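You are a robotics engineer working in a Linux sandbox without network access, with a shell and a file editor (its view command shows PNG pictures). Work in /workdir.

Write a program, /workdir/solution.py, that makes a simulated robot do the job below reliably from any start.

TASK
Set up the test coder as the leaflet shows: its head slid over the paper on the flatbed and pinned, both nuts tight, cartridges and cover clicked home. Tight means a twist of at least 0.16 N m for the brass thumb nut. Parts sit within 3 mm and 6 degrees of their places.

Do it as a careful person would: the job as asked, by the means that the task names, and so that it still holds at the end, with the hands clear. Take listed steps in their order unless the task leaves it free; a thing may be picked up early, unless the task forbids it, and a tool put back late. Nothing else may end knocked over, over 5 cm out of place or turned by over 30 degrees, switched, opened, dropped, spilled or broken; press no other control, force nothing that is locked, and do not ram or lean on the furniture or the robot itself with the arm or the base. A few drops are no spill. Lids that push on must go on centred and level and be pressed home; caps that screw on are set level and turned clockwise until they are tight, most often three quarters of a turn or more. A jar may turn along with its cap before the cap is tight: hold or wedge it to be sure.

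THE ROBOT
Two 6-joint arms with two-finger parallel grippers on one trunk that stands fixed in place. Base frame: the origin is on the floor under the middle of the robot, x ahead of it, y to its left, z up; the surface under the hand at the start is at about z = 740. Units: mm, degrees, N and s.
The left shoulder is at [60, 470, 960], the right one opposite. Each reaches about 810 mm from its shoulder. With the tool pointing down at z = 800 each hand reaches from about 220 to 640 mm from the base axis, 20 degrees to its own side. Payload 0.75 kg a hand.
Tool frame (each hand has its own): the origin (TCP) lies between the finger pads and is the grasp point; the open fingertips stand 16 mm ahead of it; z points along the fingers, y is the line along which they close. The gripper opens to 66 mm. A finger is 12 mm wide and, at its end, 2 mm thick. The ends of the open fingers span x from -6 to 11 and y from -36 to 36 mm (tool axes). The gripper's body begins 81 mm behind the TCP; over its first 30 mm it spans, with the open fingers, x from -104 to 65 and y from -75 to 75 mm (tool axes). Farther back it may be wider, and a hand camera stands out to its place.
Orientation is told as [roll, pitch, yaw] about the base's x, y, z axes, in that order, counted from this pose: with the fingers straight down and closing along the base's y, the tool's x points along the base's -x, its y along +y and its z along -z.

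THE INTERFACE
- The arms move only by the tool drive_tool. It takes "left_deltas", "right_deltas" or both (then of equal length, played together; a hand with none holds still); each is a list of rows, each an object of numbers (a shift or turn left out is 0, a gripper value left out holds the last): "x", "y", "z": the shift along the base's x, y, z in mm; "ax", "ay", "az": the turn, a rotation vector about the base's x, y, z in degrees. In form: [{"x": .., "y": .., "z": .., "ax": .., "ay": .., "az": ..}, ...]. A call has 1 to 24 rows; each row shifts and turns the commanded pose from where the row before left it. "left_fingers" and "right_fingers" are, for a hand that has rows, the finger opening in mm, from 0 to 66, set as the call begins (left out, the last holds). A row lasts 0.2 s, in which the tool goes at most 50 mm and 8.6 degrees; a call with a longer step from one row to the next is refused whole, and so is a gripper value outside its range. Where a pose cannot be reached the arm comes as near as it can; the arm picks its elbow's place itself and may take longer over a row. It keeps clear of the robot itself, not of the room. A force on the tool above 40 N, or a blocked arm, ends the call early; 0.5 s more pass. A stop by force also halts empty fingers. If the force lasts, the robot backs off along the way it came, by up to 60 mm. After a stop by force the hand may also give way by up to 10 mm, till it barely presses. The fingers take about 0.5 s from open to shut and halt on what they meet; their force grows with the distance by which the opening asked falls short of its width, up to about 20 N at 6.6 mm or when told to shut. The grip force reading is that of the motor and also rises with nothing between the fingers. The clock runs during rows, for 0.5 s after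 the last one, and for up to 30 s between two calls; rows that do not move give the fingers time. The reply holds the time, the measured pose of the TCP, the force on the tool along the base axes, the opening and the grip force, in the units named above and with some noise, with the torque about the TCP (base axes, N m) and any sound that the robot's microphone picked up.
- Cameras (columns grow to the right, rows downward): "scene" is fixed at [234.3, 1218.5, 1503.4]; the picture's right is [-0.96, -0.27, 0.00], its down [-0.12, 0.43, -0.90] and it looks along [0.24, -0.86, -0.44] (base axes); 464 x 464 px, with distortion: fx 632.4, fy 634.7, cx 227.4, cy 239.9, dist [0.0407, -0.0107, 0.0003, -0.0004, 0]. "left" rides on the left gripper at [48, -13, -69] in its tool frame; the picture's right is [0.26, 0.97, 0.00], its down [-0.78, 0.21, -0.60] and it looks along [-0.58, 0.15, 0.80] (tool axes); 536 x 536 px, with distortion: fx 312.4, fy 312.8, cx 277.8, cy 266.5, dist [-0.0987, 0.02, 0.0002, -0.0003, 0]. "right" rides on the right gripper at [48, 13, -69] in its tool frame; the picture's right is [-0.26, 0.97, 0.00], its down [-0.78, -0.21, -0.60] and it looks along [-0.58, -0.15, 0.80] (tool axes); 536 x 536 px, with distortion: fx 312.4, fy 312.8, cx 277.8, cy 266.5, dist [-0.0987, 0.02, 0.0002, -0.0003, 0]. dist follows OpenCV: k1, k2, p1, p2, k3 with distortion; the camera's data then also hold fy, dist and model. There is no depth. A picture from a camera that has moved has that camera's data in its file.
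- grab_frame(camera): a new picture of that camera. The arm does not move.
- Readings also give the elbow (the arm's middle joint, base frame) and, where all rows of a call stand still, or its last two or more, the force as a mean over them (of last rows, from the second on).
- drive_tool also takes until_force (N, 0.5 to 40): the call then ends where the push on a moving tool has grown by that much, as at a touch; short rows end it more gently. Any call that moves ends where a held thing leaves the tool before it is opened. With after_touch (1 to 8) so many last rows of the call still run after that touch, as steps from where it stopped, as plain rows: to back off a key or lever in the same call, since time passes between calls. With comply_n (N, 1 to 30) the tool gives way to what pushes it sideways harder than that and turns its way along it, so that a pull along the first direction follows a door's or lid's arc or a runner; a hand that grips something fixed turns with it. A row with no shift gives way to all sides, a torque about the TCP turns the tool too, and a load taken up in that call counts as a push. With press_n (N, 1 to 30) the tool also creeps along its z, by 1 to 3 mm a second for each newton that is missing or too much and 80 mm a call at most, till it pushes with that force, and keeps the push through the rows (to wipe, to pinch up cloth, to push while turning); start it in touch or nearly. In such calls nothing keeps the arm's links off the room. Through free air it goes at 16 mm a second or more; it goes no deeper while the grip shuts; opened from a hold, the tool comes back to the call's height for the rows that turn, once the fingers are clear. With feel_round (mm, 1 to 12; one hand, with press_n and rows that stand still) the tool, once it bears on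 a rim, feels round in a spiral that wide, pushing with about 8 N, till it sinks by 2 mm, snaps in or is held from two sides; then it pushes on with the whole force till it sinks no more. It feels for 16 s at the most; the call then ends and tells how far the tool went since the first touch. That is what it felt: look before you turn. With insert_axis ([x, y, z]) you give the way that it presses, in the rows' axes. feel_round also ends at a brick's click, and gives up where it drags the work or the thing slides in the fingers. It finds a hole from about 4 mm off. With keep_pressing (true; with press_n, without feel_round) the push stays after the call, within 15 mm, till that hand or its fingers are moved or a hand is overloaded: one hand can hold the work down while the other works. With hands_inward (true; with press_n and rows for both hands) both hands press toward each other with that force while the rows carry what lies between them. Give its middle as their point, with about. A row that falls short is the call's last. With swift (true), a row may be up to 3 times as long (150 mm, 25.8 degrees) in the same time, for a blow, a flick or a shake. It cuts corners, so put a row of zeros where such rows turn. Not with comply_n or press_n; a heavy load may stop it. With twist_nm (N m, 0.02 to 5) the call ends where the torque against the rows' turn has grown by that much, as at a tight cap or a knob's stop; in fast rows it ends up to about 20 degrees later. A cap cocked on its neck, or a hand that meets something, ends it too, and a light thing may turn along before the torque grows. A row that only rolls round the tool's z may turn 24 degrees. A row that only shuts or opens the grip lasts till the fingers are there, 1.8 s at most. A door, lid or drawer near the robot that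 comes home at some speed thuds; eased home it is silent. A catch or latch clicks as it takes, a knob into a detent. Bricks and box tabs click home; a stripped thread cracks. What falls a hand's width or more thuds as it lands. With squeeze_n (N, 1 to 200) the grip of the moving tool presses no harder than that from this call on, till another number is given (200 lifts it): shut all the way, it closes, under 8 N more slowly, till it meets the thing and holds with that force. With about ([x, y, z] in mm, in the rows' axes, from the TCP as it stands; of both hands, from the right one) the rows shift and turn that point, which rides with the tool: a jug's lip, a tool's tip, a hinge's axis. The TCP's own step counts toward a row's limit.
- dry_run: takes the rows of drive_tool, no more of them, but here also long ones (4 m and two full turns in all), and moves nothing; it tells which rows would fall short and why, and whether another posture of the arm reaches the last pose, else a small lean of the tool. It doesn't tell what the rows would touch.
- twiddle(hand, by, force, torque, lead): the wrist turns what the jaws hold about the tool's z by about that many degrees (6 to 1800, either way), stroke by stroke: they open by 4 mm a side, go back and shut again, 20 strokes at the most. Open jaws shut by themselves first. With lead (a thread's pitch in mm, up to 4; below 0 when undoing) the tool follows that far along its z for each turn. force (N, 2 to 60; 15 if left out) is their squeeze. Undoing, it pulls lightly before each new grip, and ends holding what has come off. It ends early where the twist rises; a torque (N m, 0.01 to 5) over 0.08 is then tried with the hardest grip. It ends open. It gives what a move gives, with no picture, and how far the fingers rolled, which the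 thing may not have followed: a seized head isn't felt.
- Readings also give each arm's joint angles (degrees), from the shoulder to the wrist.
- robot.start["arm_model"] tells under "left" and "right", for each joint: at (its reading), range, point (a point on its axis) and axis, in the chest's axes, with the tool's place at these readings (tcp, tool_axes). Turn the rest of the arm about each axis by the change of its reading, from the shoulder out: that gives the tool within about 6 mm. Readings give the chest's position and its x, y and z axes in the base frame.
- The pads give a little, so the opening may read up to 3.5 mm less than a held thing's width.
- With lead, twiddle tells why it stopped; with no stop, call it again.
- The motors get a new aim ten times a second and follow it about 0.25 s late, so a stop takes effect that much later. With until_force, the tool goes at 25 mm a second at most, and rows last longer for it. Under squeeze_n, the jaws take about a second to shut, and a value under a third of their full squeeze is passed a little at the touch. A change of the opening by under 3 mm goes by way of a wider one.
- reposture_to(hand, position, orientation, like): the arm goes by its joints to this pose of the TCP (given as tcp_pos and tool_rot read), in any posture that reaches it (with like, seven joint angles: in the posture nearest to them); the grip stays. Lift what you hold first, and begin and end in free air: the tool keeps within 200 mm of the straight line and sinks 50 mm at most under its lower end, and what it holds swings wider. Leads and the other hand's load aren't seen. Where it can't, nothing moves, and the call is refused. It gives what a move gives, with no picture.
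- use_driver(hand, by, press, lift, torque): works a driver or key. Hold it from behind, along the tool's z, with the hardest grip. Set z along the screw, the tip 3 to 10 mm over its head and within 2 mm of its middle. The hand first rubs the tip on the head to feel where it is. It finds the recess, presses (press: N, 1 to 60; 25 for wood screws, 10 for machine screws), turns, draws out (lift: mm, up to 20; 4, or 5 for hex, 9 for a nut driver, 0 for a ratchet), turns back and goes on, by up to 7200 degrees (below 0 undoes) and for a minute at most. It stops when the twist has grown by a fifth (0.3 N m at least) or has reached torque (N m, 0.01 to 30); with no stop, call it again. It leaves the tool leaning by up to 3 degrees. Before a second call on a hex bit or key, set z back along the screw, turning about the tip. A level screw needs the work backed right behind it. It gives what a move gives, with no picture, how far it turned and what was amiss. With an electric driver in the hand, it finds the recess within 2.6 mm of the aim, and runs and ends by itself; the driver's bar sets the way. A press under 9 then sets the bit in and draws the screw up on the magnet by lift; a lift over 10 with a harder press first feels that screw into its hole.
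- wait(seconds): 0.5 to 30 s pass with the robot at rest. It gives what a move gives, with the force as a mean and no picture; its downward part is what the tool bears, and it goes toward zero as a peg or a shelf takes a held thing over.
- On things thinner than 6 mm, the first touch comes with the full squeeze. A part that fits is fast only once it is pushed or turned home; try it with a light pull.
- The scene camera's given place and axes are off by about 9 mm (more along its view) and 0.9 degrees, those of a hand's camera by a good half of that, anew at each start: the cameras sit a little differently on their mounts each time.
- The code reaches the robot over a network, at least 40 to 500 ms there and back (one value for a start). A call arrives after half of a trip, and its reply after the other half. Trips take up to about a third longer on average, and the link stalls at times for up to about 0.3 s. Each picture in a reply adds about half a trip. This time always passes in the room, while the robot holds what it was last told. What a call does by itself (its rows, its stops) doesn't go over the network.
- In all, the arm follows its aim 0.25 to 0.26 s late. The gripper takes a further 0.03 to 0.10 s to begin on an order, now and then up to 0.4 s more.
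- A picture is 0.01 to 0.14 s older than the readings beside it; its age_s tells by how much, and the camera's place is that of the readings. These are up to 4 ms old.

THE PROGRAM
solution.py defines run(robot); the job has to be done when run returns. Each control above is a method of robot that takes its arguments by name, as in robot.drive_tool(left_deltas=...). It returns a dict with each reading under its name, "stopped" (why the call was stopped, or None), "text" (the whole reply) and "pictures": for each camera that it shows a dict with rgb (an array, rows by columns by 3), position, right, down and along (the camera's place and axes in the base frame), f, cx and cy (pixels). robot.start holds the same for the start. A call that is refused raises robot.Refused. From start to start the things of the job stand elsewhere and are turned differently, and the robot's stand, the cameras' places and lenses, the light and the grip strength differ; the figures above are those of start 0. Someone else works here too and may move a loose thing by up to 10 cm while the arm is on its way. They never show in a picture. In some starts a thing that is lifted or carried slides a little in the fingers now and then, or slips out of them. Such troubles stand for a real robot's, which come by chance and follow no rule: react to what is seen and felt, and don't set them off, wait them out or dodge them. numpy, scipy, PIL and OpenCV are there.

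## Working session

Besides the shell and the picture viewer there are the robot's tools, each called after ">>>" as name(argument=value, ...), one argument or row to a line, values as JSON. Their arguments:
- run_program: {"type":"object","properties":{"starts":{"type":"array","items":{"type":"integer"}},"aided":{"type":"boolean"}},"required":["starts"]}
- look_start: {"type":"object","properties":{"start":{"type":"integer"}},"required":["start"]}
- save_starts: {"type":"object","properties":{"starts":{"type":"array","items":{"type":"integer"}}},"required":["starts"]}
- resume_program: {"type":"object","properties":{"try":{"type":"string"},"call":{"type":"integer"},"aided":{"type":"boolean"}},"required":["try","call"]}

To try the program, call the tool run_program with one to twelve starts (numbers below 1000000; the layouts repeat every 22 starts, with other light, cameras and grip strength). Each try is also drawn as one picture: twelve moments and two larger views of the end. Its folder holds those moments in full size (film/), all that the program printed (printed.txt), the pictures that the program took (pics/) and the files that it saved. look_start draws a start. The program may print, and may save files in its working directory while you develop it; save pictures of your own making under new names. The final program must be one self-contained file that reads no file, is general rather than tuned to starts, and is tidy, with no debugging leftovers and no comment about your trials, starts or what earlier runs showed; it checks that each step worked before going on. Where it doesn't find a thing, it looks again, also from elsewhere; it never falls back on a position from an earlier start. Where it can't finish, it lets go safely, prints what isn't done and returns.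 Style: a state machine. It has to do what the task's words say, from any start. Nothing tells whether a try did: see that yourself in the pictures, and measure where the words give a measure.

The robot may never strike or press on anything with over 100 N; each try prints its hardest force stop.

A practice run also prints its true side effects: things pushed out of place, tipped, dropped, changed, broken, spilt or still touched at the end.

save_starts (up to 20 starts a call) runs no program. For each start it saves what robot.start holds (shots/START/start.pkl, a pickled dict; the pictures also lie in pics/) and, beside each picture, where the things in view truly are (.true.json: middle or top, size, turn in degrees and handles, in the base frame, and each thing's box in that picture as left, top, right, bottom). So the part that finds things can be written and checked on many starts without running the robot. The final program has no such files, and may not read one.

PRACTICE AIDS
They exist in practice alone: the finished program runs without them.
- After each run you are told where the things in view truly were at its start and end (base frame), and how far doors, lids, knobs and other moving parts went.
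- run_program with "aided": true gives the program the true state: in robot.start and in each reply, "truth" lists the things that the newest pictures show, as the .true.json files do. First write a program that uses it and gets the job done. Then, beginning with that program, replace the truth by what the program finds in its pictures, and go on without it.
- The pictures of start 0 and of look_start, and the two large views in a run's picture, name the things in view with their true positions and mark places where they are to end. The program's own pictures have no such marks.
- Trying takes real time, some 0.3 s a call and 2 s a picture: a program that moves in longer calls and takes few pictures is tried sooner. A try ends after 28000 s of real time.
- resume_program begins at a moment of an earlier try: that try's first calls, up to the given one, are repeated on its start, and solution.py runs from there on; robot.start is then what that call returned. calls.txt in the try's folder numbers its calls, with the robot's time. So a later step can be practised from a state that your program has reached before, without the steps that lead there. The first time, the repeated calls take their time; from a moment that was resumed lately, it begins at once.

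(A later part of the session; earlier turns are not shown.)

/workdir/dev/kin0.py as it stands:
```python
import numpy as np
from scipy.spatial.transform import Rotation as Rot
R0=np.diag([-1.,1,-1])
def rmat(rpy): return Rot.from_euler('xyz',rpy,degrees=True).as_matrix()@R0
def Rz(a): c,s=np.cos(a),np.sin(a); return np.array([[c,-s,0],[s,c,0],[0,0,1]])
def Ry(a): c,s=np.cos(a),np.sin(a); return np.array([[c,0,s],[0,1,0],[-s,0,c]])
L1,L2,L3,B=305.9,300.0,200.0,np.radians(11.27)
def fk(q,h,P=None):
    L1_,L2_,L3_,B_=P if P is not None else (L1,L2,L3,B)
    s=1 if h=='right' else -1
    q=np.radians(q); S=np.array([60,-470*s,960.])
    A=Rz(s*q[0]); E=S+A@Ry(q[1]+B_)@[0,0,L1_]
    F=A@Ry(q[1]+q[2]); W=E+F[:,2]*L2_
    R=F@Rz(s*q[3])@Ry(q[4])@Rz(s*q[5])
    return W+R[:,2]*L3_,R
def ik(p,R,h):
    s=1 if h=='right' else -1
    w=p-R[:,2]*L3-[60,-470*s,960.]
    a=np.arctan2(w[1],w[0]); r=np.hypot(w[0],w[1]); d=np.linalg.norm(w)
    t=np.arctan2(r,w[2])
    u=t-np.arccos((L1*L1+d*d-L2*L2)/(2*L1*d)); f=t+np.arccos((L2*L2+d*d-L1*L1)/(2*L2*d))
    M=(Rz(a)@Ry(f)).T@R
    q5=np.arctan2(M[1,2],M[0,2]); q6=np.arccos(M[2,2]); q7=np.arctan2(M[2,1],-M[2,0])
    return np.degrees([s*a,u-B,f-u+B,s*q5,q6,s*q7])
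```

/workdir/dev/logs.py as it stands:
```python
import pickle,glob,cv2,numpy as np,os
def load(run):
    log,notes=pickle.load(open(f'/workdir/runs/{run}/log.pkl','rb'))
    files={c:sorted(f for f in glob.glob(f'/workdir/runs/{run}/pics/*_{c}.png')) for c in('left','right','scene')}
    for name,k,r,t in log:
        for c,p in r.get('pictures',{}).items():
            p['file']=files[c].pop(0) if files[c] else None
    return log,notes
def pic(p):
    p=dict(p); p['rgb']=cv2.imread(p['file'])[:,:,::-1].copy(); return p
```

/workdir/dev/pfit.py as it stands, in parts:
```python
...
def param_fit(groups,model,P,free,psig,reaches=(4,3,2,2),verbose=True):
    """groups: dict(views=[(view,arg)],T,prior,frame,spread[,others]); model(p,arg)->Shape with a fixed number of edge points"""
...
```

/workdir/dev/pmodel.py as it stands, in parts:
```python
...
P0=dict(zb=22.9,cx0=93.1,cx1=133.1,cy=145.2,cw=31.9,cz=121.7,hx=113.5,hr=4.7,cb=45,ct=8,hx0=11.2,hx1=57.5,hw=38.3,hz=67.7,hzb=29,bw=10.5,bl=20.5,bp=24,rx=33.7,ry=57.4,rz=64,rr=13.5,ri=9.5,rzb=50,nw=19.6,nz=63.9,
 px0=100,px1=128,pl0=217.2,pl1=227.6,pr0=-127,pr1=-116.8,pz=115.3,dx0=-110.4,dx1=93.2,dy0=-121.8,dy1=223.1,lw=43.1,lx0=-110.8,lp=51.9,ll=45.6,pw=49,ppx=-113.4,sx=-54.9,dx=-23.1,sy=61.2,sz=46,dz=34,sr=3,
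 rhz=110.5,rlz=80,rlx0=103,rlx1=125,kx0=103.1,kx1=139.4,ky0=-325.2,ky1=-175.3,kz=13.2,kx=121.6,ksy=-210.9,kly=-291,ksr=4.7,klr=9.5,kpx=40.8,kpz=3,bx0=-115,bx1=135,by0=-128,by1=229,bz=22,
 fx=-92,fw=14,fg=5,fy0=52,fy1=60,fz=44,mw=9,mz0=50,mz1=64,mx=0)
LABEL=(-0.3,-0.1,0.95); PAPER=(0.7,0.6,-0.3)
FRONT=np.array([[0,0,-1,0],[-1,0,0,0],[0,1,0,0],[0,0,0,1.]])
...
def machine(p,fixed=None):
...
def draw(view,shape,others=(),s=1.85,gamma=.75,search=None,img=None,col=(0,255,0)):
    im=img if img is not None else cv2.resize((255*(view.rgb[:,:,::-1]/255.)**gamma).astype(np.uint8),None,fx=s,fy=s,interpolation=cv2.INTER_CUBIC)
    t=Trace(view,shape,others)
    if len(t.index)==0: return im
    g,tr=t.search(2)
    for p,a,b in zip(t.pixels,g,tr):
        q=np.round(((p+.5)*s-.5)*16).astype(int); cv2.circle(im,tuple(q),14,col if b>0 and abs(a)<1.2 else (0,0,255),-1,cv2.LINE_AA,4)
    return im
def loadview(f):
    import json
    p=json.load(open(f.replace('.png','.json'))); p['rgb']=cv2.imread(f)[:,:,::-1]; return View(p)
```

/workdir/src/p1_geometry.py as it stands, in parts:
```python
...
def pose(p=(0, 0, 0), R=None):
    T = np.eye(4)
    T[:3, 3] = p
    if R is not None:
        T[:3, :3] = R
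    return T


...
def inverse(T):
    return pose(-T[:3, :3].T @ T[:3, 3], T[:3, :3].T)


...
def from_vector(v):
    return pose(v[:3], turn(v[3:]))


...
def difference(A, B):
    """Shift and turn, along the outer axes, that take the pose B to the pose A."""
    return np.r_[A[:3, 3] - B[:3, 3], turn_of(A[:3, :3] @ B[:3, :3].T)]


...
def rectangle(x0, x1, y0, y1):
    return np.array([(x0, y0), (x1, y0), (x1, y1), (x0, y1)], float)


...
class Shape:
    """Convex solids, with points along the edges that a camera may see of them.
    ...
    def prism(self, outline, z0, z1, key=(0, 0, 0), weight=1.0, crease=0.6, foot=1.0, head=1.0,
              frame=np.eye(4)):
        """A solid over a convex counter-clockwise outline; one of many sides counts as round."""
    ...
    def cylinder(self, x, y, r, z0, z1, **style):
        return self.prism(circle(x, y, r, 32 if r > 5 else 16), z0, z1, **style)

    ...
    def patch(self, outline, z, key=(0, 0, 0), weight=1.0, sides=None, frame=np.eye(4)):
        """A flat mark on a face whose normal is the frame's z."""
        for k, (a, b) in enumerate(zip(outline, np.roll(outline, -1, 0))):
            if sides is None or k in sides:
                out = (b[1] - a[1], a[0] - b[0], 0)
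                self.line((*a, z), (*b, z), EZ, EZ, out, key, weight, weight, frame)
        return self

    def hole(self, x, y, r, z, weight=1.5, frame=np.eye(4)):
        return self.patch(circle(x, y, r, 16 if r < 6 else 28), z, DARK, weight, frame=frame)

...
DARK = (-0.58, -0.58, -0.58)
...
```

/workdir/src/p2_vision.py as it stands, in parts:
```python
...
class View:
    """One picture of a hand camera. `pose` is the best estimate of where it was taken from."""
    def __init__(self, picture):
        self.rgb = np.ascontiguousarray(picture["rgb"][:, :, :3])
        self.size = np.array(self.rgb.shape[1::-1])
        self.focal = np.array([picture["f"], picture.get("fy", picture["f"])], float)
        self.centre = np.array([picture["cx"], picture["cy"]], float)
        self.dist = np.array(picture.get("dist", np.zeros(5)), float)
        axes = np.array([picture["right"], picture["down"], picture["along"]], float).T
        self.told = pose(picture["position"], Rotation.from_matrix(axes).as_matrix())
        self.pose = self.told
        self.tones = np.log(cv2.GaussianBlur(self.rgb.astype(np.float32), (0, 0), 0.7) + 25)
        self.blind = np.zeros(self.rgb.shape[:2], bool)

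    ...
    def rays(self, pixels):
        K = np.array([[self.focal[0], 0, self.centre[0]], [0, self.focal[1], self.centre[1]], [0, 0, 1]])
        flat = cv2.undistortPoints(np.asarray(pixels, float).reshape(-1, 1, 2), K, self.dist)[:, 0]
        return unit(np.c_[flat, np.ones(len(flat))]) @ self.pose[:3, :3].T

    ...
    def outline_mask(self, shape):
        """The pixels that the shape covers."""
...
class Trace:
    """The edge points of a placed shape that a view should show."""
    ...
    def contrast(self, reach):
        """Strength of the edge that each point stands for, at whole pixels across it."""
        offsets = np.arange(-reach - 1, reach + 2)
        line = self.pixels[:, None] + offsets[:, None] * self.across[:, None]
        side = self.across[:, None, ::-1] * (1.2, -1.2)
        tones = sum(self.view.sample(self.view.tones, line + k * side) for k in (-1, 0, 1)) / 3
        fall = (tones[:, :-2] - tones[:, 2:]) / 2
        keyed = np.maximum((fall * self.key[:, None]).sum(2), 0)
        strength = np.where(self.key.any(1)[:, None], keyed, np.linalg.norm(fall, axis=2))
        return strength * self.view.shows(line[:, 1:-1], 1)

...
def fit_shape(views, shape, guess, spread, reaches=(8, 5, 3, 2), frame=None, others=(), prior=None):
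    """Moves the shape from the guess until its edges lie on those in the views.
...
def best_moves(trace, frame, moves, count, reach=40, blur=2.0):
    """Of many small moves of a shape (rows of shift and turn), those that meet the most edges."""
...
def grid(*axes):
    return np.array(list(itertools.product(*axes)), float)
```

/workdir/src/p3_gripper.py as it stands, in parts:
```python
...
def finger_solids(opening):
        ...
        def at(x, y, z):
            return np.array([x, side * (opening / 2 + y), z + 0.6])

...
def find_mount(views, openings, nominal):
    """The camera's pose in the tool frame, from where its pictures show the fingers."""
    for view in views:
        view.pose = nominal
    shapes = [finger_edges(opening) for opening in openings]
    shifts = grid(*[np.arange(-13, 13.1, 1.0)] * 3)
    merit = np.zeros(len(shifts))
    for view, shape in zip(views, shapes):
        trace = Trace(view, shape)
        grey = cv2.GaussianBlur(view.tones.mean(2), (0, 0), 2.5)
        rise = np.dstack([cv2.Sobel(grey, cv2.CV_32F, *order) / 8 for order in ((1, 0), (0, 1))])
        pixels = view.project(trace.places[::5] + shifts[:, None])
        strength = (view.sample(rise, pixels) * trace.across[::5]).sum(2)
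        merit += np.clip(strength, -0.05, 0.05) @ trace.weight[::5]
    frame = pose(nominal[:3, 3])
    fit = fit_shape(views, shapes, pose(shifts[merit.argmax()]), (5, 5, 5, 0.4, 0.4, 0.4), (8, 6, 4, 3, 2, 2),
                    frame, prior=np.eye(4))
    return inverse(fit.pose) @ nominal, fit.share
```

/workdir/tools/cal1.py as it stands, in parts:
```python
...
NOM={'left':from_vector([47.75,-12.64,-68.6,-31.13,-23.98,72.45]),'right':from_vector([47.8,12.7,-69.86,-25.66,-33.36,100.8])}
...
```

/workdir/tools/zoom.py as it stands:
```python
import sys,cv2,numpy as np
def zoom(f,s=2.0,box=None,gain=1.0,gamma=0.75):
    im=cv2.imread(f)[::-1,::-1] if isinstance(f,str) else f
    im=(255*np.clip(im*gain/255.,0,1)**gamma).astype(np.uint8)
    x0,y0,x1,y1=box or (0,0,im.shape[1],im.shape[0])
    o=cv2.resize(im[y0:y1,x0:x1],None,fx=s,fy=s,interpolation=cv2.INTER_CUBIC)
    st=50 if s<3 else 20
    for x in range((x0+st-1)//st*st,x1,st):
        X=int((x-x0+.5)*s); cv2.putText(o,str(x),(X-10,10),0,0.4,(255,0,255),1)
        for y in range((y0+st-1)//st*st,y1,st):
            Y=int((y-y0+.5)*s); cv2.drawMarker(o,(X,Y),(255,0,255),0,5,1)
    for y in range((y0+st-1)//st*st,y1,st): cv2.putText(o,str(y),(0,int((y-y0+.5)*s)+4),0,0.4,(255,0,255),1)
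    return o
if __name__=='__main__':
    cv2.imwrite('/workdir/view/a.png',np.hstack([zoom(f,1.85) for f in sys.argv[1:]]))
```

```bash
cd /workdir; cat > tools/v6.py <<'EOF'
import os; os.environ['OPENBLAS_NUM_THREADS']='1'
import sys,time,glob; sys.path.insert(0,'/workdir/dev'); sys.path.insert(0,'/workdir/tools')
from cal1 import *
M=machine(P0); T0=pose([400,0,740.]); out={}
for h in('left','right'):
    fs=sorted(glob.glob(f'runs/006_start20/pics/*_{h}.png'))
    m,sh=find_mount([loadview(f) for f in fs[:3]],[66]*3,NOM[h]); corr=np.eye(4)
    for f in fs:
        v=loadview(f)
        v.pose=m; v.blind=cv2.dilate(v.outline_mask(finger_solids(66)).astype(np.uint8),np.ones((7,7)))>0
        tool=v.told@inverse(NOM[h]); v.pose=tool@m
        fr=pose(v.eye); tr=Trace(v,M.at(T0)); a=np.arange(-5,5.1,.5)
        if len(tr.index)<30: out[f.split('/')[-1][:-4]]=(v.pose,v.blind,0,0); continue
        mv,me=best_moves(tr,fr,grid([0],[0],[0],a,a,a),6)
        Fs=[fit_shape([v],M,fr@from_vector(m_)@inverse(fr)@T0,[8,8,8,3,3,3],(12,8,6,4,3,2),frame=fr,prior=T0) for m_ in mv]
        F=max(Fs,key=lambda F:F.share); p=T0@inverse(F.pose)@v.pose; print(f[-13:],difference(p,v.pose),round(F.share,2),round(F.expected))
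        out[f.split('/')[-1][:-4]]=(p,v.blind,F.share,F.expected)
pickle.dump(out,open('dev/v6.pkl','wb'))
EOF
python tools/v6.py
python -c "
import cv2,glob,numpy as np,sys
sys.path.insert(0,'tools')
from zoom import zoom
d='runs/006_start20/pics/'
a=[zoom(d+'042_right.png',3,(60,130,400,400),gamma=.55),zoom(d+'048_right.png',4,(160,150,415,352),gamma=.55)]
b=[zoom(d+'018_left.png',4,(60,20,315,220),gamma=.55),zoom(d+'035_right.png',4,(20,0,275,200),gamma=.55)]
h=min(x.shape[0] for x in a)
cv2.imwrite('view/a.png',np.vstack([np.hstack([x[:h] for x in a]),np.hstack(b)]))
"
```

```text
/000_left.png [ 1.36  2.01 -1.15  0.95  0.03 -2.13] 0.87 653
/003_left.png [ 1.05  1.83 -0.51  1.01  0.12 -2.29] 0.8 584
/006_left.png [ 0.7   2.74 -1.29  0.76  0.04 -2.35] 0.78 544
/008_left.png [-0.03  2.53 -2.02  1.37 -0.63 -2.4 ] 0.72 393
/010_left.png [-1.83 -0.07 -0.6   0.66 -0.26 -1.62] 0.76 644
/013_left.png [ 0.88  1.55 -0.61  1.16 -0.4  -2.42] 0.8 724
/015_left.png [-0.82  2.54  0.74  1.3  -0.38 -2.29] 0.77 441
/018_left.png [ 1.51  1.64 -2.03  1.4  -0.53 -2.31] 0.86 781
/020_left.png [ 2.11  2.54 -2.05  1.34 -0.47 -2.39] 0.88 693
/023_left.png [-2.57 -2.84 -4.68  1.27  1.38 -3.78] 0.58 29
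/030_left.png [-0.92  0.51 -1.31  0.78 -0.23 -2.04] 0.83 26
000_right.png [-1.23  2.07  2.97  0.68  0.97 -0.86] 0.87 657
032_right.png [-0.63 -0.53  1.76  0.94  0.73 -1.24] 0.89 649
035_right.png [ 0.47 -0.37  1.91  0.78  0.9  -1.44] 0.84 523
037_right.png [-0.48 -0.46  1.16  0.86  0.96 -1.57] 0.84 564
040_right.png [ 7.47 -0.54  3.53  1.04  2.19 -1.8 ] 0.9 162
042_right.png [ 5.84 -0.5   2.7   0.61  1.62 -2.32] 0.86 149
045_right.png [ 7.85 -0.01  4.25  1.07  2.19 -1.83] 0.88 178
048_right.png [ 2.2  -3.4  -1.25  1.63  0.71 -1.07] 0.7 670
050_right.png [ 7.17  0.12  1.4   0.98  1.14 -1.61] 0.9 104
053_right.png [ 0.2  -1.09  6.71  0.92  1.66 -1.74] 0.81 296
055_right.png [ 1.05  0.27  3.61  1.13  1.16 -1.62] 0.74 291
058_right.png [ 1.96 -4.83  2.35  1.8   1.57 -0.59] 0.6 162
```

View /workdir/view/a.png

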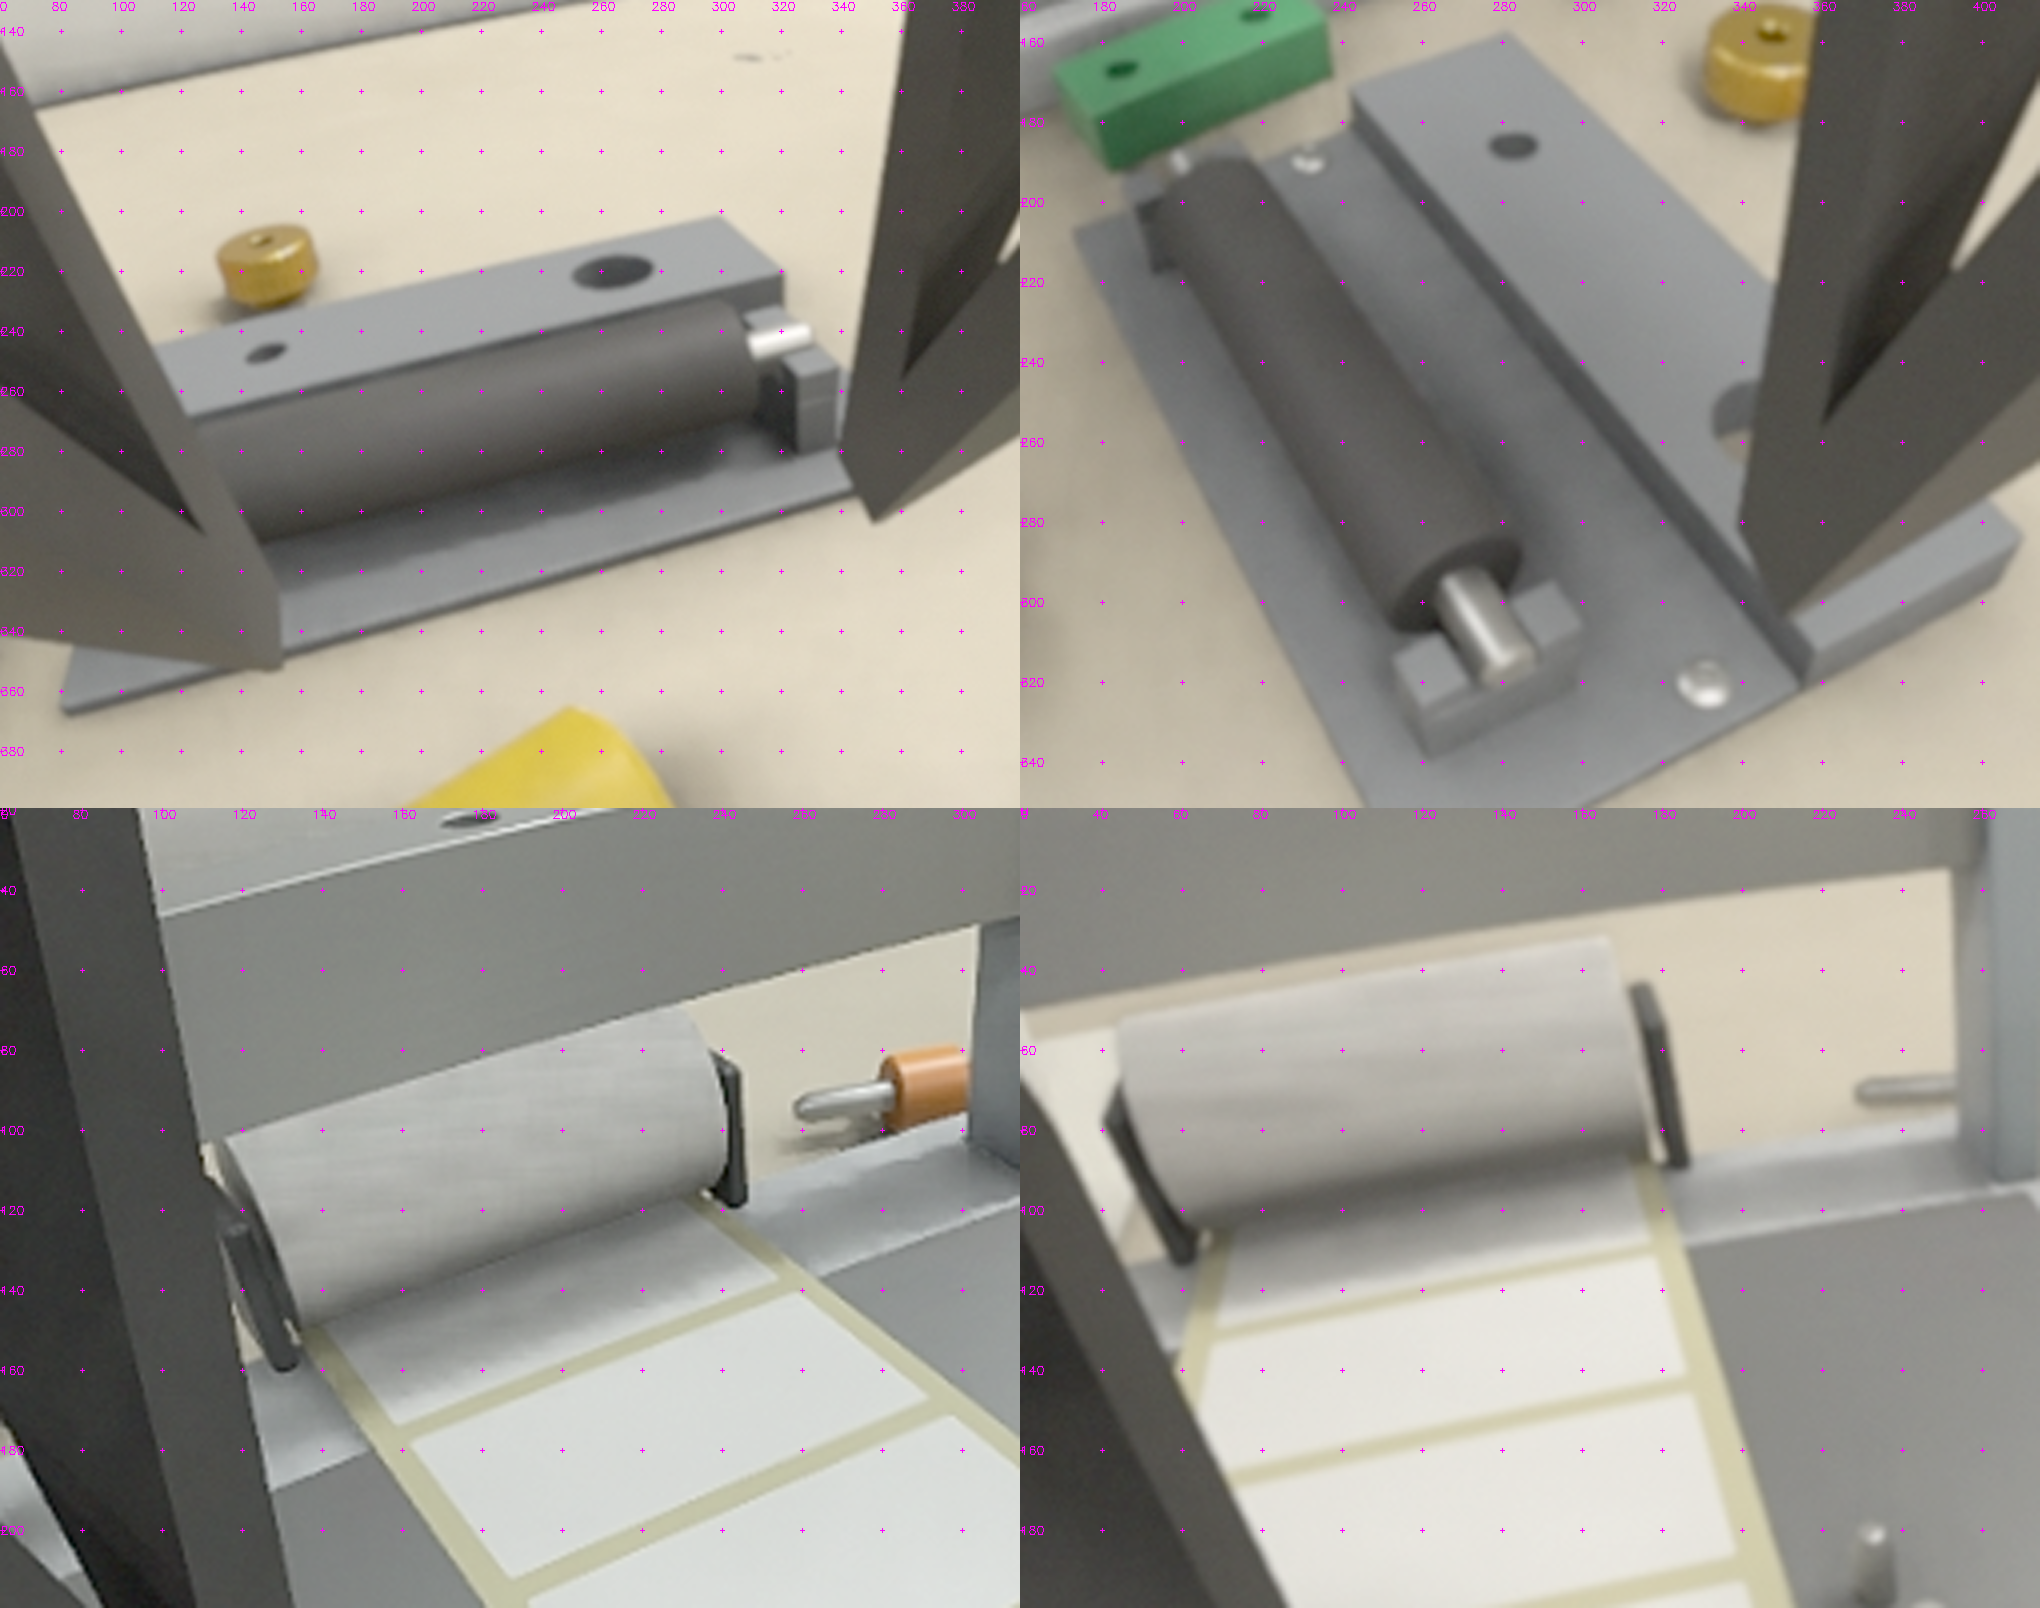

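```bash
cd /workdir; cat > tools/tri.py <<'EOF'
import os; os.environ['OPENBLAS_NUM_THREADS']='1'
import sys; sys.path.insert(0,'/workdir/dev'); sys.path.insert(0,'/workdir/tools')
from cal1 import *
V6=pickle.load(open('/workdir/dev/v6.pkl','rb'))
def v6(n):
    v=loadview(f'/workdir/runs/006_start20/pics/{n}.png'); v.pose,v.blind=V6[n][:2]; return v
def tri(obs,z=None):
    A=np.zeros((3,3));b=np.zeros(3);R=[]
    for n,p in obs:
        v=v6(n); d=v.rays(535-np.array(p,float))[0]; P=np.eye(3)-np.outer(d,d); A+=P;b+=P@v.eye;R.append((P,v.eye))
    if z is not None: A[2,2]+=1e4; b[2]+=1e4*(z+740)
    X=np.linalg.solve(A,b); return X-[400,0,740],np.array([np.linalg.norm(P@(X-e)) for P,e in R])
def px(box,s,off): return lambda x,y:(box[0]+(x-off[0]+.5)/s-.5,box[1]+(y-off[1]+.5)/s-.5)
if __name__=='__main__':
  a=px((110,200),4,(0,0)); b=px((190,260),4,(720,0)); c=px((200,160),4,(1440,0))
  for n,p,q in (('back prong top back in',(435,381),(1153,470)),('bp top back out',(352,427),(1086,513)),('bp top front out',(367,450),(1097,535)),('bp chamfer low in',(476,455),(1187,530)),('bp chamfer low out',(393,505),(1120,573)),('bp foot front in',(494,551),(1174,583)),
   ('fp chamfer low in',(548,552),(1250,622)),('fp top back out',(464,617),(1204,678)),('fp top front in',(578,600),(1299,672)),('fp top front out',(492,653),(1225,720)),
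   ('plate back out',(320,488),(1053,552)),('plate front out',(452,712),(1176,778))):
    print(n,*tri([('020_left',a(*p)),('018_left',b(*q))]))
  for n,p in (('fp foot in',(585,695)),('fp foot out',(505,740)),('plate foot front out',(468,767)),('plate foot front in',(497,752)),('bp foot',(494,551)),('bp foot out',(437,585))): print(n,tri([('020_left',a(*p))],22.9)[0])
  a=px((60,130),3,(0,0)); b=px((160,150),4,(1020,0))
  for n,p,q in (('cradle top front out',(838,367),(1424,711)),('cradle top front in',(798,379),(1393,660)),('cradle foot front out',(833,447),(1433,758)),('front prong back out',(820,345),(1470,690)),('back prong back out',(772,308),(1581,625)),('axle end',(806,333),(1512,665))):
    print(n,*tri([('042_right',a(*p)),('048_right',b(*q))]))
  a=px((60,20),4,(0,808)); b=px((20,0),4,(1020,808))
  for n,p,q in (('plate R foot',(746,1205),(1688,1167)),('plate R top',(738,1068),(1664,1020)),('plate L foot',(283,1372),(1180,1265)),('plate L top',(226,1230),(1104,1120)),('roll top L',(222,1140),(1119,1020))):
    print(n,*tri([('018_left',a(*p)),('035_right',b(*q))]))
EOF
python tools/tri.py
```

```text
back prong top back in [-86.28  53.15  44.88] [0.08 0.08]
bp top back out [-85.85  60.51  43.84] [0.08 0.08]
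bp top front out [-87.85  60.49  42.9 ] [0.09 0.09]
bp chamfer low in [-91.87  52.95  41.07] [0.05 0.05]
bp chamfer low out [-91.3   60.33  39.36] [0.14 0.14]
bp foot front in [-92.86  53.44  25.08] [0.08 0.08]
fp chamfer low in [-101.51   52.48   39.38] [0.33 0.33]
fp top back out [-103.27   60.08   41.44] [0.37 0.37]
fp top front in [-107.62   53.08   43.87] [0.08 0.08]
fp top front out [-106.93   60.2    41.54] [0.13 0.13]
plate back out [-85.96  64.43  38.03] [0.28 0.28]
plate front out [-107.96   65.24   37.37] [0.91 0.91]
fp foot in [-107.71   53.1    22.9 ]
fp foot out [-107.36   60.84   22.9 ]
plate foot front out [-107.66   64.58   22.9 ]
plate foot front in [-107.87   61.91   22.9 ]
bp foot [-91.88  53.01  22.9 ]
bp foot out [-92.    59.02  22.9 ]
cradle top front out [  52.25 -310.59   21.15] [1.01 1.01]
cradle top front in [  51.78 -302.55   21.41] [0.74 0.74]
cradle foot front out [  52.65 -310.01    4.48] [0.28 0.28]
front prong back out [  58.72 -310.81   21.76] [1.25 1.25]
back prong back out [  75.65 -309.39   21.26] [0.92 0.92]
axle end [  64.67 -310.59   21.48] [0.63 0.63]
plate R foot [131.15 -55.28  21.88] [0.34 0.34]
plate R top [131.87 -55.91  51.87] [0.01 0.01]
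plate L foot [132.89  55.21  21.05] [0.16 0.16]
plate L top [132.72  55.66  51.84] [0.33 0.33]
roll top L [145.29  48.66  63.7 ] [0.85 0.85]
```

```bash
cd /workdir; cat > dev/pmodel2.py <<'EOF'
import os; os.environ['OPENBLAS_NUM_THREADS']='1'
from pmodel import *
P1=dict(P0); P1.update(fx=-96.9,fw=10.8,fg=4.8,fc=3,fcz=39.7,fy0=53,fy1=60.2,fz=43.5,ey0=61.5,ey1=64.6,ez=38,mw=9.5,mz0=49,mz1=64,mi=2,
  ox=152,oz=43,orr=21,ow=48.7,qx0=131.8,qy0=53.5,qy1=57.5,qz=52,gx=62,gw=11.5,gg=4.5,gy0=53,gy1=60.5,gz=21,ky=-250,sz=45,dz=33,cb=46)
SIDE=np.array([[1,0,0,0],[0,0,-1,0],[0,1,0,0],[0,0,0,1.]])   # outline in x,z; extruded along -y
def counted(fixed,step=4.0):
    s=Shape(step)
    if fixed is not None:
        it=iter(fixed.get('n',[])); rec=[]; have='n' in fixed
        def line(a,b,fa,fb,out,key,outline,crease,frame):
            n=next(it) if have else max(1,int(np.linalg.norm(np.subtract(b,a))/step+.5)); rec.append(n)
            s.step=max(1e-6,np.linalg.norm(np.subtract(b,a)))/n; Shape.line(s,a,b,fa,fb,out,key,outline,crease,frame); s.step=step
        s.line=line; s.rec=rec
    return s
def done(s,fixed):
    if fixed is not None: fixed['n']=s.rec; del s.line
    return s
def machine2(p,fixed=None):
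    g=type('g',(),p); s=counted(fixed)
    s.box(g.bx0,g.bx1,g.by0,g.by1,0,g.bz,weight=0.2,crease=0,foot=1)
    s.patch(rectangle(g.dx0,g.dx1,g.pw,g.dy1),g.zb,weight=0.6,sides=(1,2,3))
    s.patch(rectangle(g.dx0,g.dx1,g.dy0,-g.pw),g.zb,weight=0.6,sides=(0,1,3))
    s.patch(rectangle(g.ppx,130,-g.pw,g.pw),g.zb,PAPER,1,sides=(0,2))
    for i in range(5): s.patch(rectangle(g.lx0+i*g.lp,g.lx0+i*g.lp+g.ll,-g.lw,g.lw),g.zb,LABEL,1.2,sides=(0,1,2,3) if i<4 else (3,))
    for k in(1,-1):
        s.cylinder(g.sx,k*g.sy,g.sr,g.zb,g.sz,weight=.5,crease=0,foot=1,head=0); s.cylinder(g.dx,k*g.sy,g.sr,g.zb,g.dz,weight=.5,crease=0,foot=1,head=0)
        for j in (1,-1):
            o=np.array([(g.fg,g.zb),(g.fw,g.zb),(g.fw,g.fz),(g.fg+g.fc,g.fz),(g.fg,g.fcz)])*(j,1)+(g.fx,0)
            s.prism(o[::j],*sorted((k*g.fy0,k*g.fy1)),frame=SIDE,crease=.3)
        s.box(g.fx-g.fw,g.fx+g.fw,*sorted((k*g.ey0,k*g.ey1)),g.zb,g.ez,crease=.3)
        s.box(g.qx0,g.qx0+40,*sorted((k*g.qy0,k*g.qy1)),g.bz,g.qz,key=DARK,crease=0,weight=.6)
        for j in (1,-1): s.box(*sorted((g.gx+j*g.gg,g.gx+j*g.gw)),*sorted((g.ky+k*g.gy0,g.ky+k*g.gy1)),g.kpz,g.gz,weight=.6,crease=.4,foot=0)
    s.cylinder(g.ox,g.oz,g.orr,-g.ow,g.ow,frame=SIDE,weight=.4,crease=0)
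    s.cylinder(g.gx,20,11,-g.ky-49,-g.ky+49,frame=SIDE,weight=0)
    s.box(g.px0,g.px1,g.pl0,g.pl1,g.bz,g.pz,weight=.6,crease=.2,foot=0); s.box(g.px0,g.px1,g.pr0,g.pr1,g.bz,g.pz,weight=.6,crease=.2,foot=0)
    s.box(g.rlx0,g.rlx1,g.pr1-3,g.pl0+3,g.rlz,g.rhz); s.hole(g.hx,0,g.hr,g.rhz)
    s.box(g.kx0,g.kx1,g.ky0,g.ky1,g.kpz,g.kz,foot=0); s.hole(g.kx,g.ksy,g.ksr,g.kz); s.hole(g.kx,g.kly,g.klr,g.kz)
    s.patch(rectangle(g.kpx,g.kx0,g.ky0,g.ky1),g.kpz,DARK,.5,sides=(0,2,3))
    y=g.cy
    s.box(g.cx0,g.cx1,y-g.cw,y+g.cw,g.cz-g.ct,g.cz,foot=0); s.hole(g.hx,y,g.hr,g.cz); s.box(g.cx0,g.cx0+8,y-g.cw,y+g.cw,g.cb,g.cz-g.ct,head=0,weight=.6,crease=.3)
    s.box(g.hx1-2,g.cx0+2,y-g.nw,y+g.nw,g.nz-16,g.nz,weight=.5,crease=.3,foot=0)
    s.box(g.hx0,g.hx1,y-g.hw,y+g.hw,g.hzb,g.hz,foot=.4)
    xm=(g.hx0+g.hx1)/2
    for k in(-1,0,1):
        s.patch(rectangle(xm-g.bl,xm+g.bl,y+k*g.bp-g.bw,y+k*g.bp+g.bw),g.hz,DARK,1)
        s.patch(rectangle(-y-k*g.bp-g.mw,-y-k*g.bp+g.mw,g.mz0,g.mz1),-g.hx0,BRIGHT,.6,frame=FRONT)
    s.cylinder(g.rx,y+g.ry,g.rr,g.rzb,g.rz,weight=.6,crease=.4,foot=.3); s.hole(g.rx,y+g.ry,g.ri,g.rz,.8)
    return done(s,fixed)
EOF
cat > tools/ba2.py <<'EOF'
from tri import *
from pmodel2 import *
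D=pickle.load(open('dev/cal1.pkl','rb')); groups=[]
def grp(v,T0):
    fr=pose(v.eye); return dict(views=[(v,0)],T=T0,prior=T0,frame=fr,spread=[20,20,20,5,5,5])
for o in D[::2]:
    v=View(pic(o['pic'])); v.pose=o['mount']; v.blind=cv2.dilate(v.outline_mask(finger_solids(66)).astype(np.uint8),np.ones((7,7)))>0; v.pose=o['cam']; groups.append(grp(v,o['T0']))
for n,x in V6.items():
    if x[3]>140: groups.append(grp(v6(n),pose([400,0,740.])))
fx={}; machine2(P1,fx); model=lambda p,a: machine2(p,dict(fx))
free=[k for k in P1 if k not in('zb','lx0','mx','mi','ppx','ct','bz')]
sig={'lp':.3,'cy':1}
P=param_fit(groups,model,P1,free,sig,(4,3,3,2,2))
pickle.dump((P,[(g['T'],g['rms']) for g in groups]),open('dev/P2.pkl','wb'))
M=machine2(P); gs=groups[80:]
ims=[draw(g['views'][0][0],M.at(g['T']),s=1.85)[::-1,::-1] for g in (gs[3],gs[5],gs[7],gs[14])]
cv2.imwrite('view/a.png',np.vstack([np.hstack(ims[:2]),np.hstack(ims[2:])]))
EOF
time python tools/ba2.py
```

```text
4 rms 0.617 max step 6.82
3 rms 0.552 max step 1.86
3 rms 0.547 max step 1.01
2 rms 0.495 max step 0.26
2 rms 0.494 max step 0.58
cx0=94.54(0.43) cx1=135.00(0.53) cy=145.31(0.30) cw=31.77(0.09) cz=121.61(0.22) hx=114.85(0.47) hr=4.23(0.06) cb=44.05(0.27) hx0=10.17(0.25) hx1=58.72(0.35) hw=38.37(0.09) hz=68.56(0.11) hzb=32.95(0.19) bw=10.29(0.04) bl=20.36(0.06) bp=24.04(0.06) rx=34.59(0.31) ry=57.07(0.15) rz=63.98(0.15) rr=14.51(0.08) ri=9.22(0.08) rzb=51.37(0.54) nw=19.88(0.13) nz=63.73(0.24) px0=100.51(0.44) px1=128.53(0.51) pl0=216.67(0.46) pl1=227.93(0.49) pr0=-127.43(0.28) pr1=-116.50(0.26) pz=116.53(0.24) dx0=-110.68(0.06) dx1=94.00(0.42) dy0=-122.18(0.26) dy1=222.12(0.46) lw=43.51(0.09) lp=52.07(0.11) ll=46.23(0.10) pw=49.28(0.10) sx=-54.53(0.14) dx=-22.55(0.20) sy=61.14(0.14) sz=45.00(3.00) dz=33.00(3.00) sr=2.77(0.04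) rhz=110.28(0.19) rlz=79.39(0.14) rlx0=104.55(0.44) rlx1=124.97(0.49) kx0=101.07(0.45) kx1=139.25(0.53) ky0=-324.97(0.74) ky1=-174.96(0.38) kz=14.54(0.16) kx=120.46(0.50) ksy=-210.27(0.45) kly=-290.42(0.64) ksr=4.23(0.09) klr=8.89(0.12) kpx=39.33(0.35) kpz=1.26(0.24) bx0=-114.31(0.09) bx1=137.07(0.61) by0=-128.44(0.30) by1=228.01(0.50) fx=-96.62(0.05) fw=10.84(0.05) fg=4.58(0.06) fy0=53.34(0.12) fy1=61.02(0.15) fz=44.48(0.17) mw=10.86(0.09) mz0=49.12(0.22) mz1=67.21(0.19) fc=2.57(0.13) fcz=40.79(0.32) ey0=61.48(0.15) ey1=64.99(0.15) ez=38.37(0.17) ox=142.08(0.68) oz=47.51(0.29) orr=18.16(0.24) ow=48.51(0.27) qx0=132.32(0.55) qy0=51.64(0.20) qy1=56.22(0.17) qz=51.68(0.44) gx=61.34(0.40) gw=11.69(0.18) gg=4.95(0.28) gy0=51.88(0.27) gy1=59.88(0.28) gz=22.56(0.31) ky=-250.05(0.56)
real	2m6.723s
user	2m4.994s
sys	0m1.306s
```

View /workdir/view/a.png

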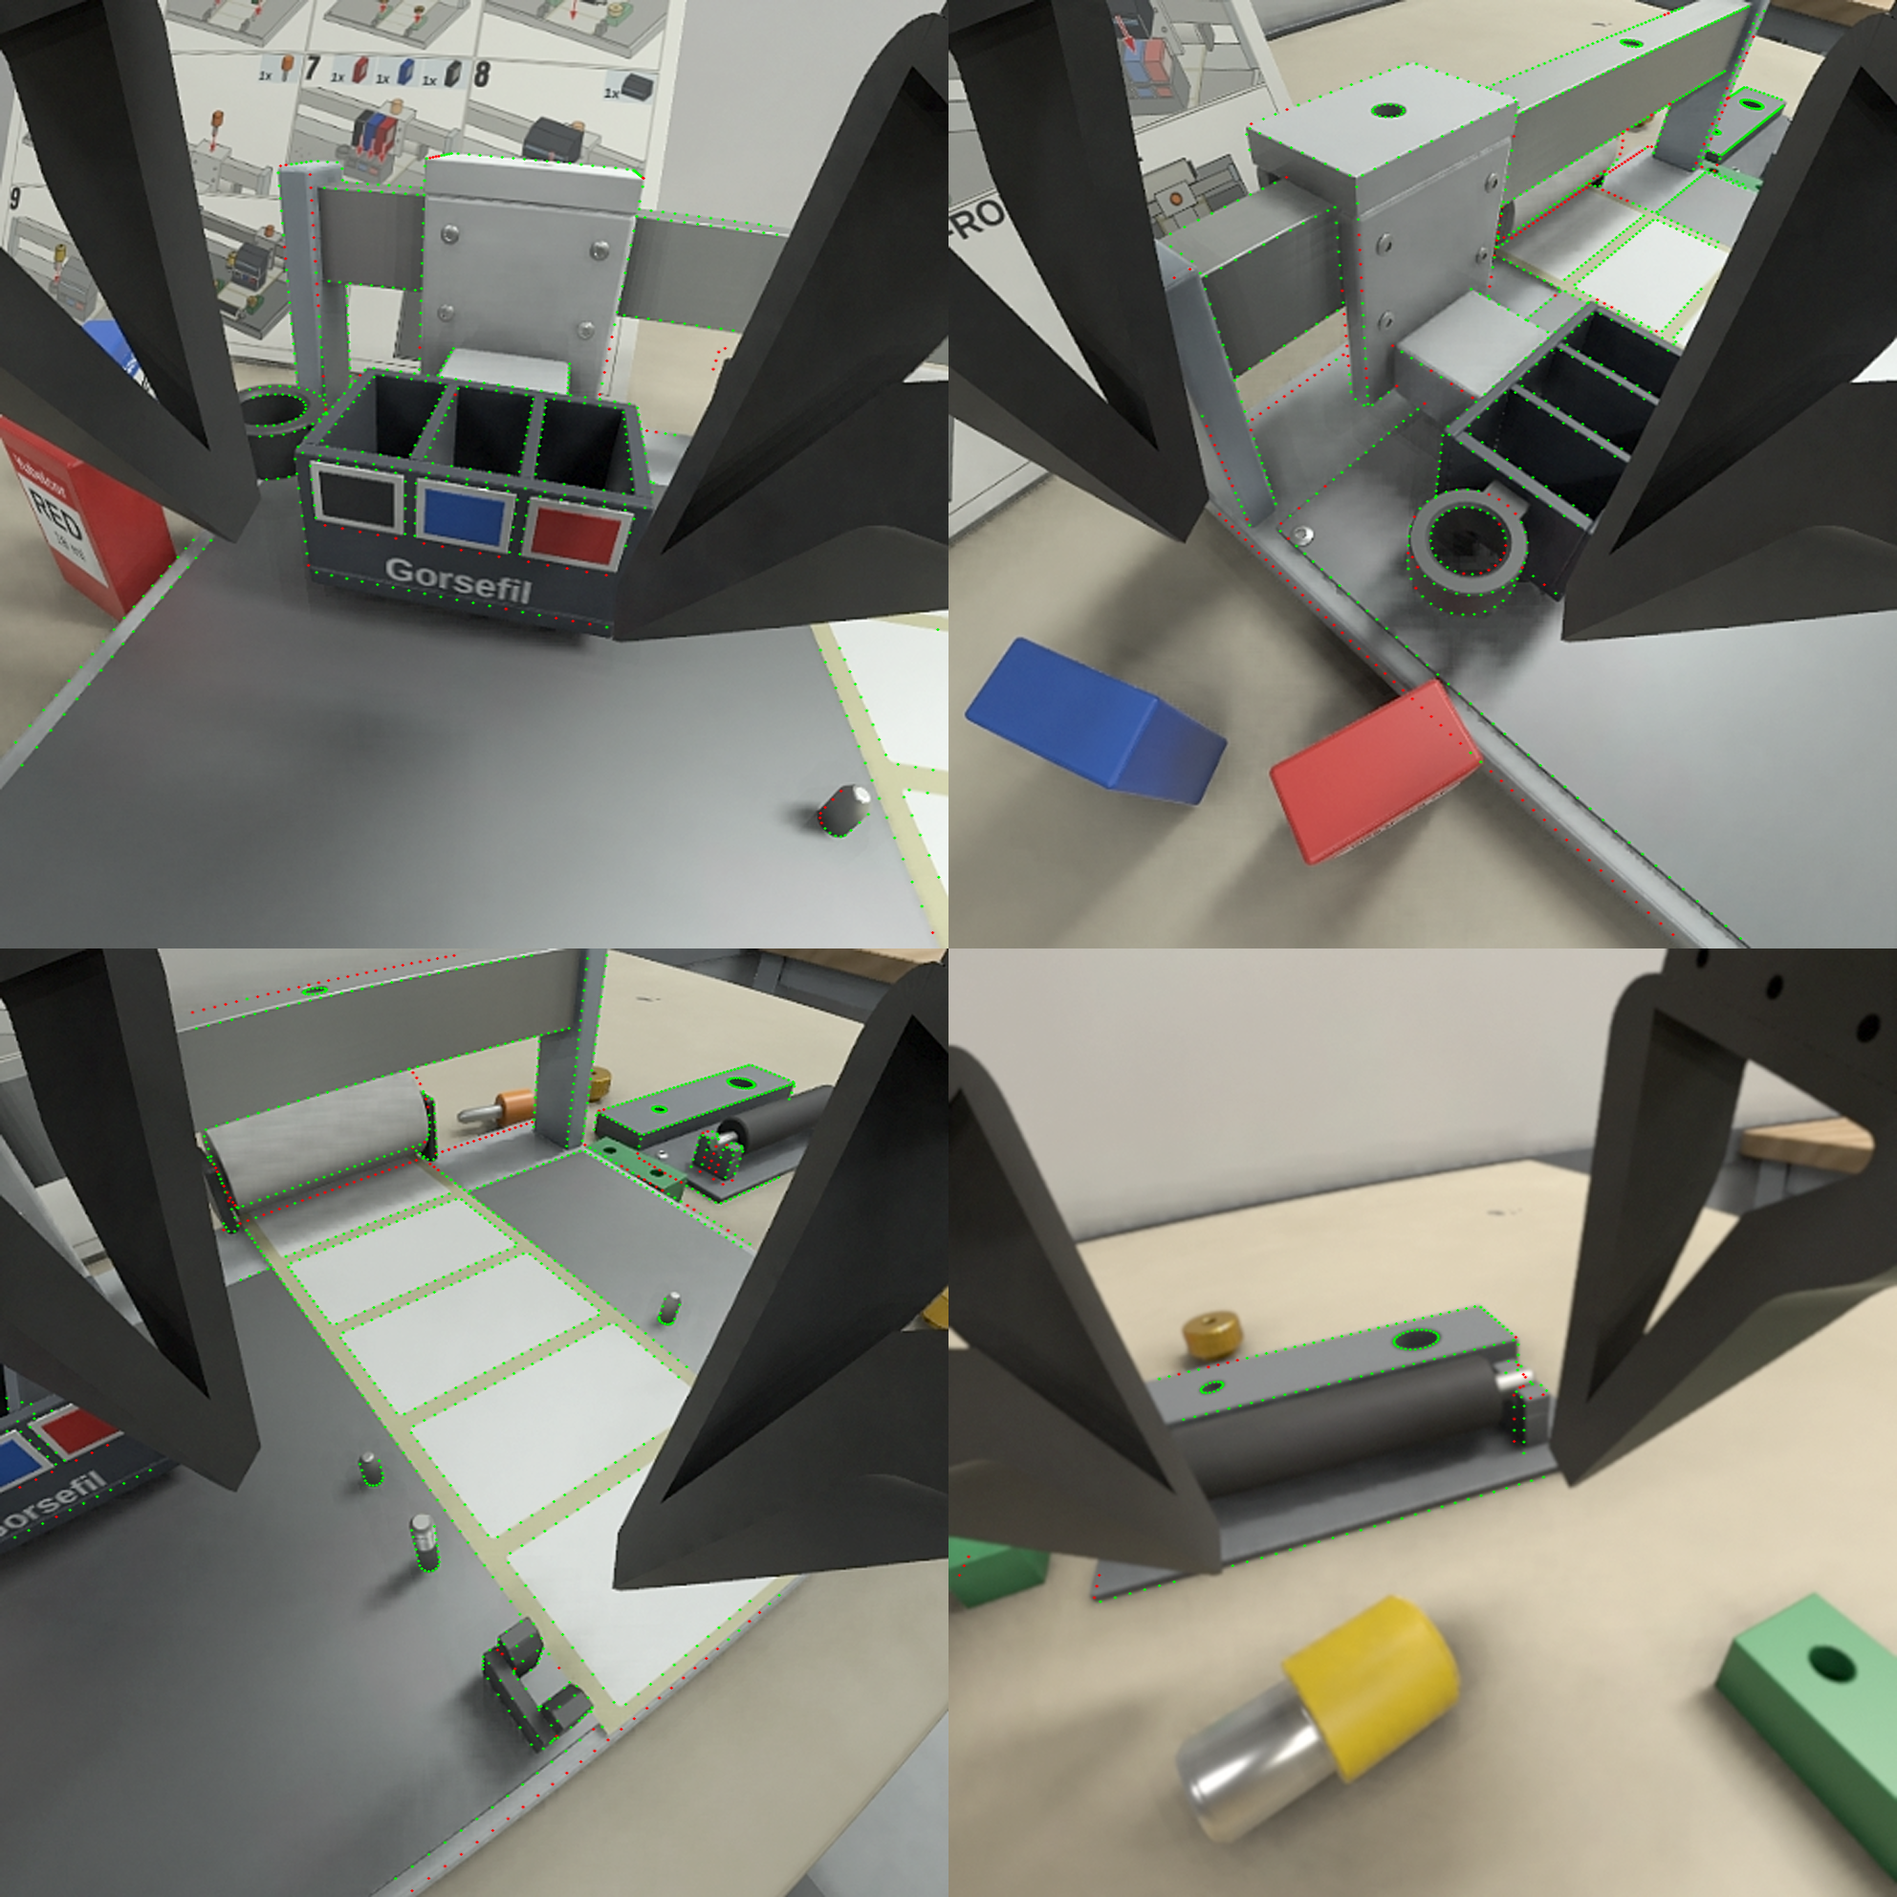

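```bash
cd /workdir; python - <<'EOF'
import re
s=open('src/p2_vision.py').read()
s=s.replace("""        self.tones = np.log(cv2.GaussianBlur(self.rgb.astype(np.float32), (0, 0), 0.7) + 25)
""","""        self.tones = cv2.GaussianBlur(self.rgb.astype(np.float32), (0, 0), 0.7) + 25
""")
s=s.replace("""        fall = (tones[:, :-2] - tones[:, 2:]) / 2
""","""        tones = np.log(tones) if reach > 5 else tones / tones.mean(1, keepdims=True)
        fall = (tones[:, :-2] - tones[:, 2:]) / 2
""")
open('src/p2_vision.py','w').write(s)
s=open('src/p3_gripper.py').read()
s=s.replace("cv2.GaussianBlur(view.tones.mean(2), (0, 0), 2.5)","cv2.GaussianBlur(np.log(view.tones).mean(2), (0, 0), 2.5)")
open('src/p3_gripper.py','w').write(s)
s=open('dev/pmodel2.py').read()
s=s.replace("key=DARK,crease=0,weight=.6)","weight=0)").replace("frame=SIDE,weight=.4,crease=0)","frame=SIDE,weight=0)").replace("weight=0.2,crease=0,foot=1)","weight=0.2,crease=0,foot=1,head=0)")
open('dev/pmodel2.py','w').write(s)
s=open('tools/ba2.py').read()
s=s.replace("fx={};","P1.update(pickle.load(open('dev/P2.pkl','rb'))[0]); P1.update(mz0=51,ox=152,oz=43,orr=21,bx1=131,hzb=30)\nfx={};").replace("'ct','bz')","'ct','bz','ox','oz','orr','ow','qx0','qy0','qy1','qz','sz','dz','lp')").replace("(4,3,3,2,2)","(3,2,2)").replace("open('dev/P2.pkl','wb')","open('dev/P3.pkl','wb')").replace("fx={};","P1['lp']=52.1\nfx={};")
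open('tools/ba2.py','w').write(s)
EOF
time python tools/ba2.py
```

```text
3 rms 0.519 max step 1.52
2 rms 0.444 max step 1.44
2 rms 0.44 max step 0.14
cx0=94.60(0.11) cx1=134.82(0.18) cy=145.35(0.05) cw=31.69(0.07) cz=121.73(0.08) hx=114.81(0.11) hr=4.46(0.05) cb=43.97(0.26) hx0=10.06(0.06) hx1=58.77(0.07) hw=38.40(0.05) hz=68.61(0.06) hzb=32.99(0.19) bw=10.47(0.03) bl=20.57(0.04) bp=24.06(0.03) rx=34.54(0.10) ry=57.15(0.09) rz=64.09(0.13) rr=14.55(0.07) ri=9.36(0.08) rzb=51.39(0.53) nw=19.78(0.12) nz=63.77(0.22) px0=100.42(0.11) px1=128.75(0.17) pl0=216.80(0.15) pl1=228.10(0.17) pr0=-127.58(0.11) pr1=-116.58(0.11) pz=116.51(0.14) dx0=-110.86(0.06) dx1=94.13(0.07) dy0=-122.29(0.06) dy1=222.33(0.10) lw=43.41(0.02) ll=46.03(0.03) pw=49.20(0.02) sx=-54.61(0.07) dx=-22.62(0.08) sy=61.16(0.06) sr=2.87(0.04) rhz=110.38(0.06) rlz=79.29(0.08) rlx0=104.61(0.08) rlx1=125.01(0.11) kx0=101.34(0.16) kx1=139.37(0.19) ky0=-325.16(0.37) ky1=-175.23(0.15) kz=14.60(0.16) kx=120.40(0.18) ksy=-210.34(0.17) kly=-290.43(0.28) ksr=4.59(0.09) klr=9.41(0.11) kpx=39.37(0.17) kpz=0.97(0.24) bx0=-114.82(0.14) bx1=131.20(1.74) by0=-129.06(0.22) by1=229.67(0.45) fx=-96.72(0.04) fw=10.92(0.04) fg=4.58(0.05) fy0=53.27(0.06) fy1=61.06(0.09) fz=44.59(0.16) mw=10.75(0.08) mz0=49.38(0.21) mz1=67.28(0.17) fc=2.62(0.13) fcz=40.89(0.29) ey0=61.55(0.09) ey1=65.07(0.07) ez=38.46(0.16) gx=61.47(0.19) gw=11.81(0.17) gg=5.35(0.27) gy0=52.03(0.23) gy1=59.88(0.24) gz=22.62(0.27) ky=-250.22(0.25)
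real	0m57.836s
user	0m56.344s
sys	0m0.962s
```

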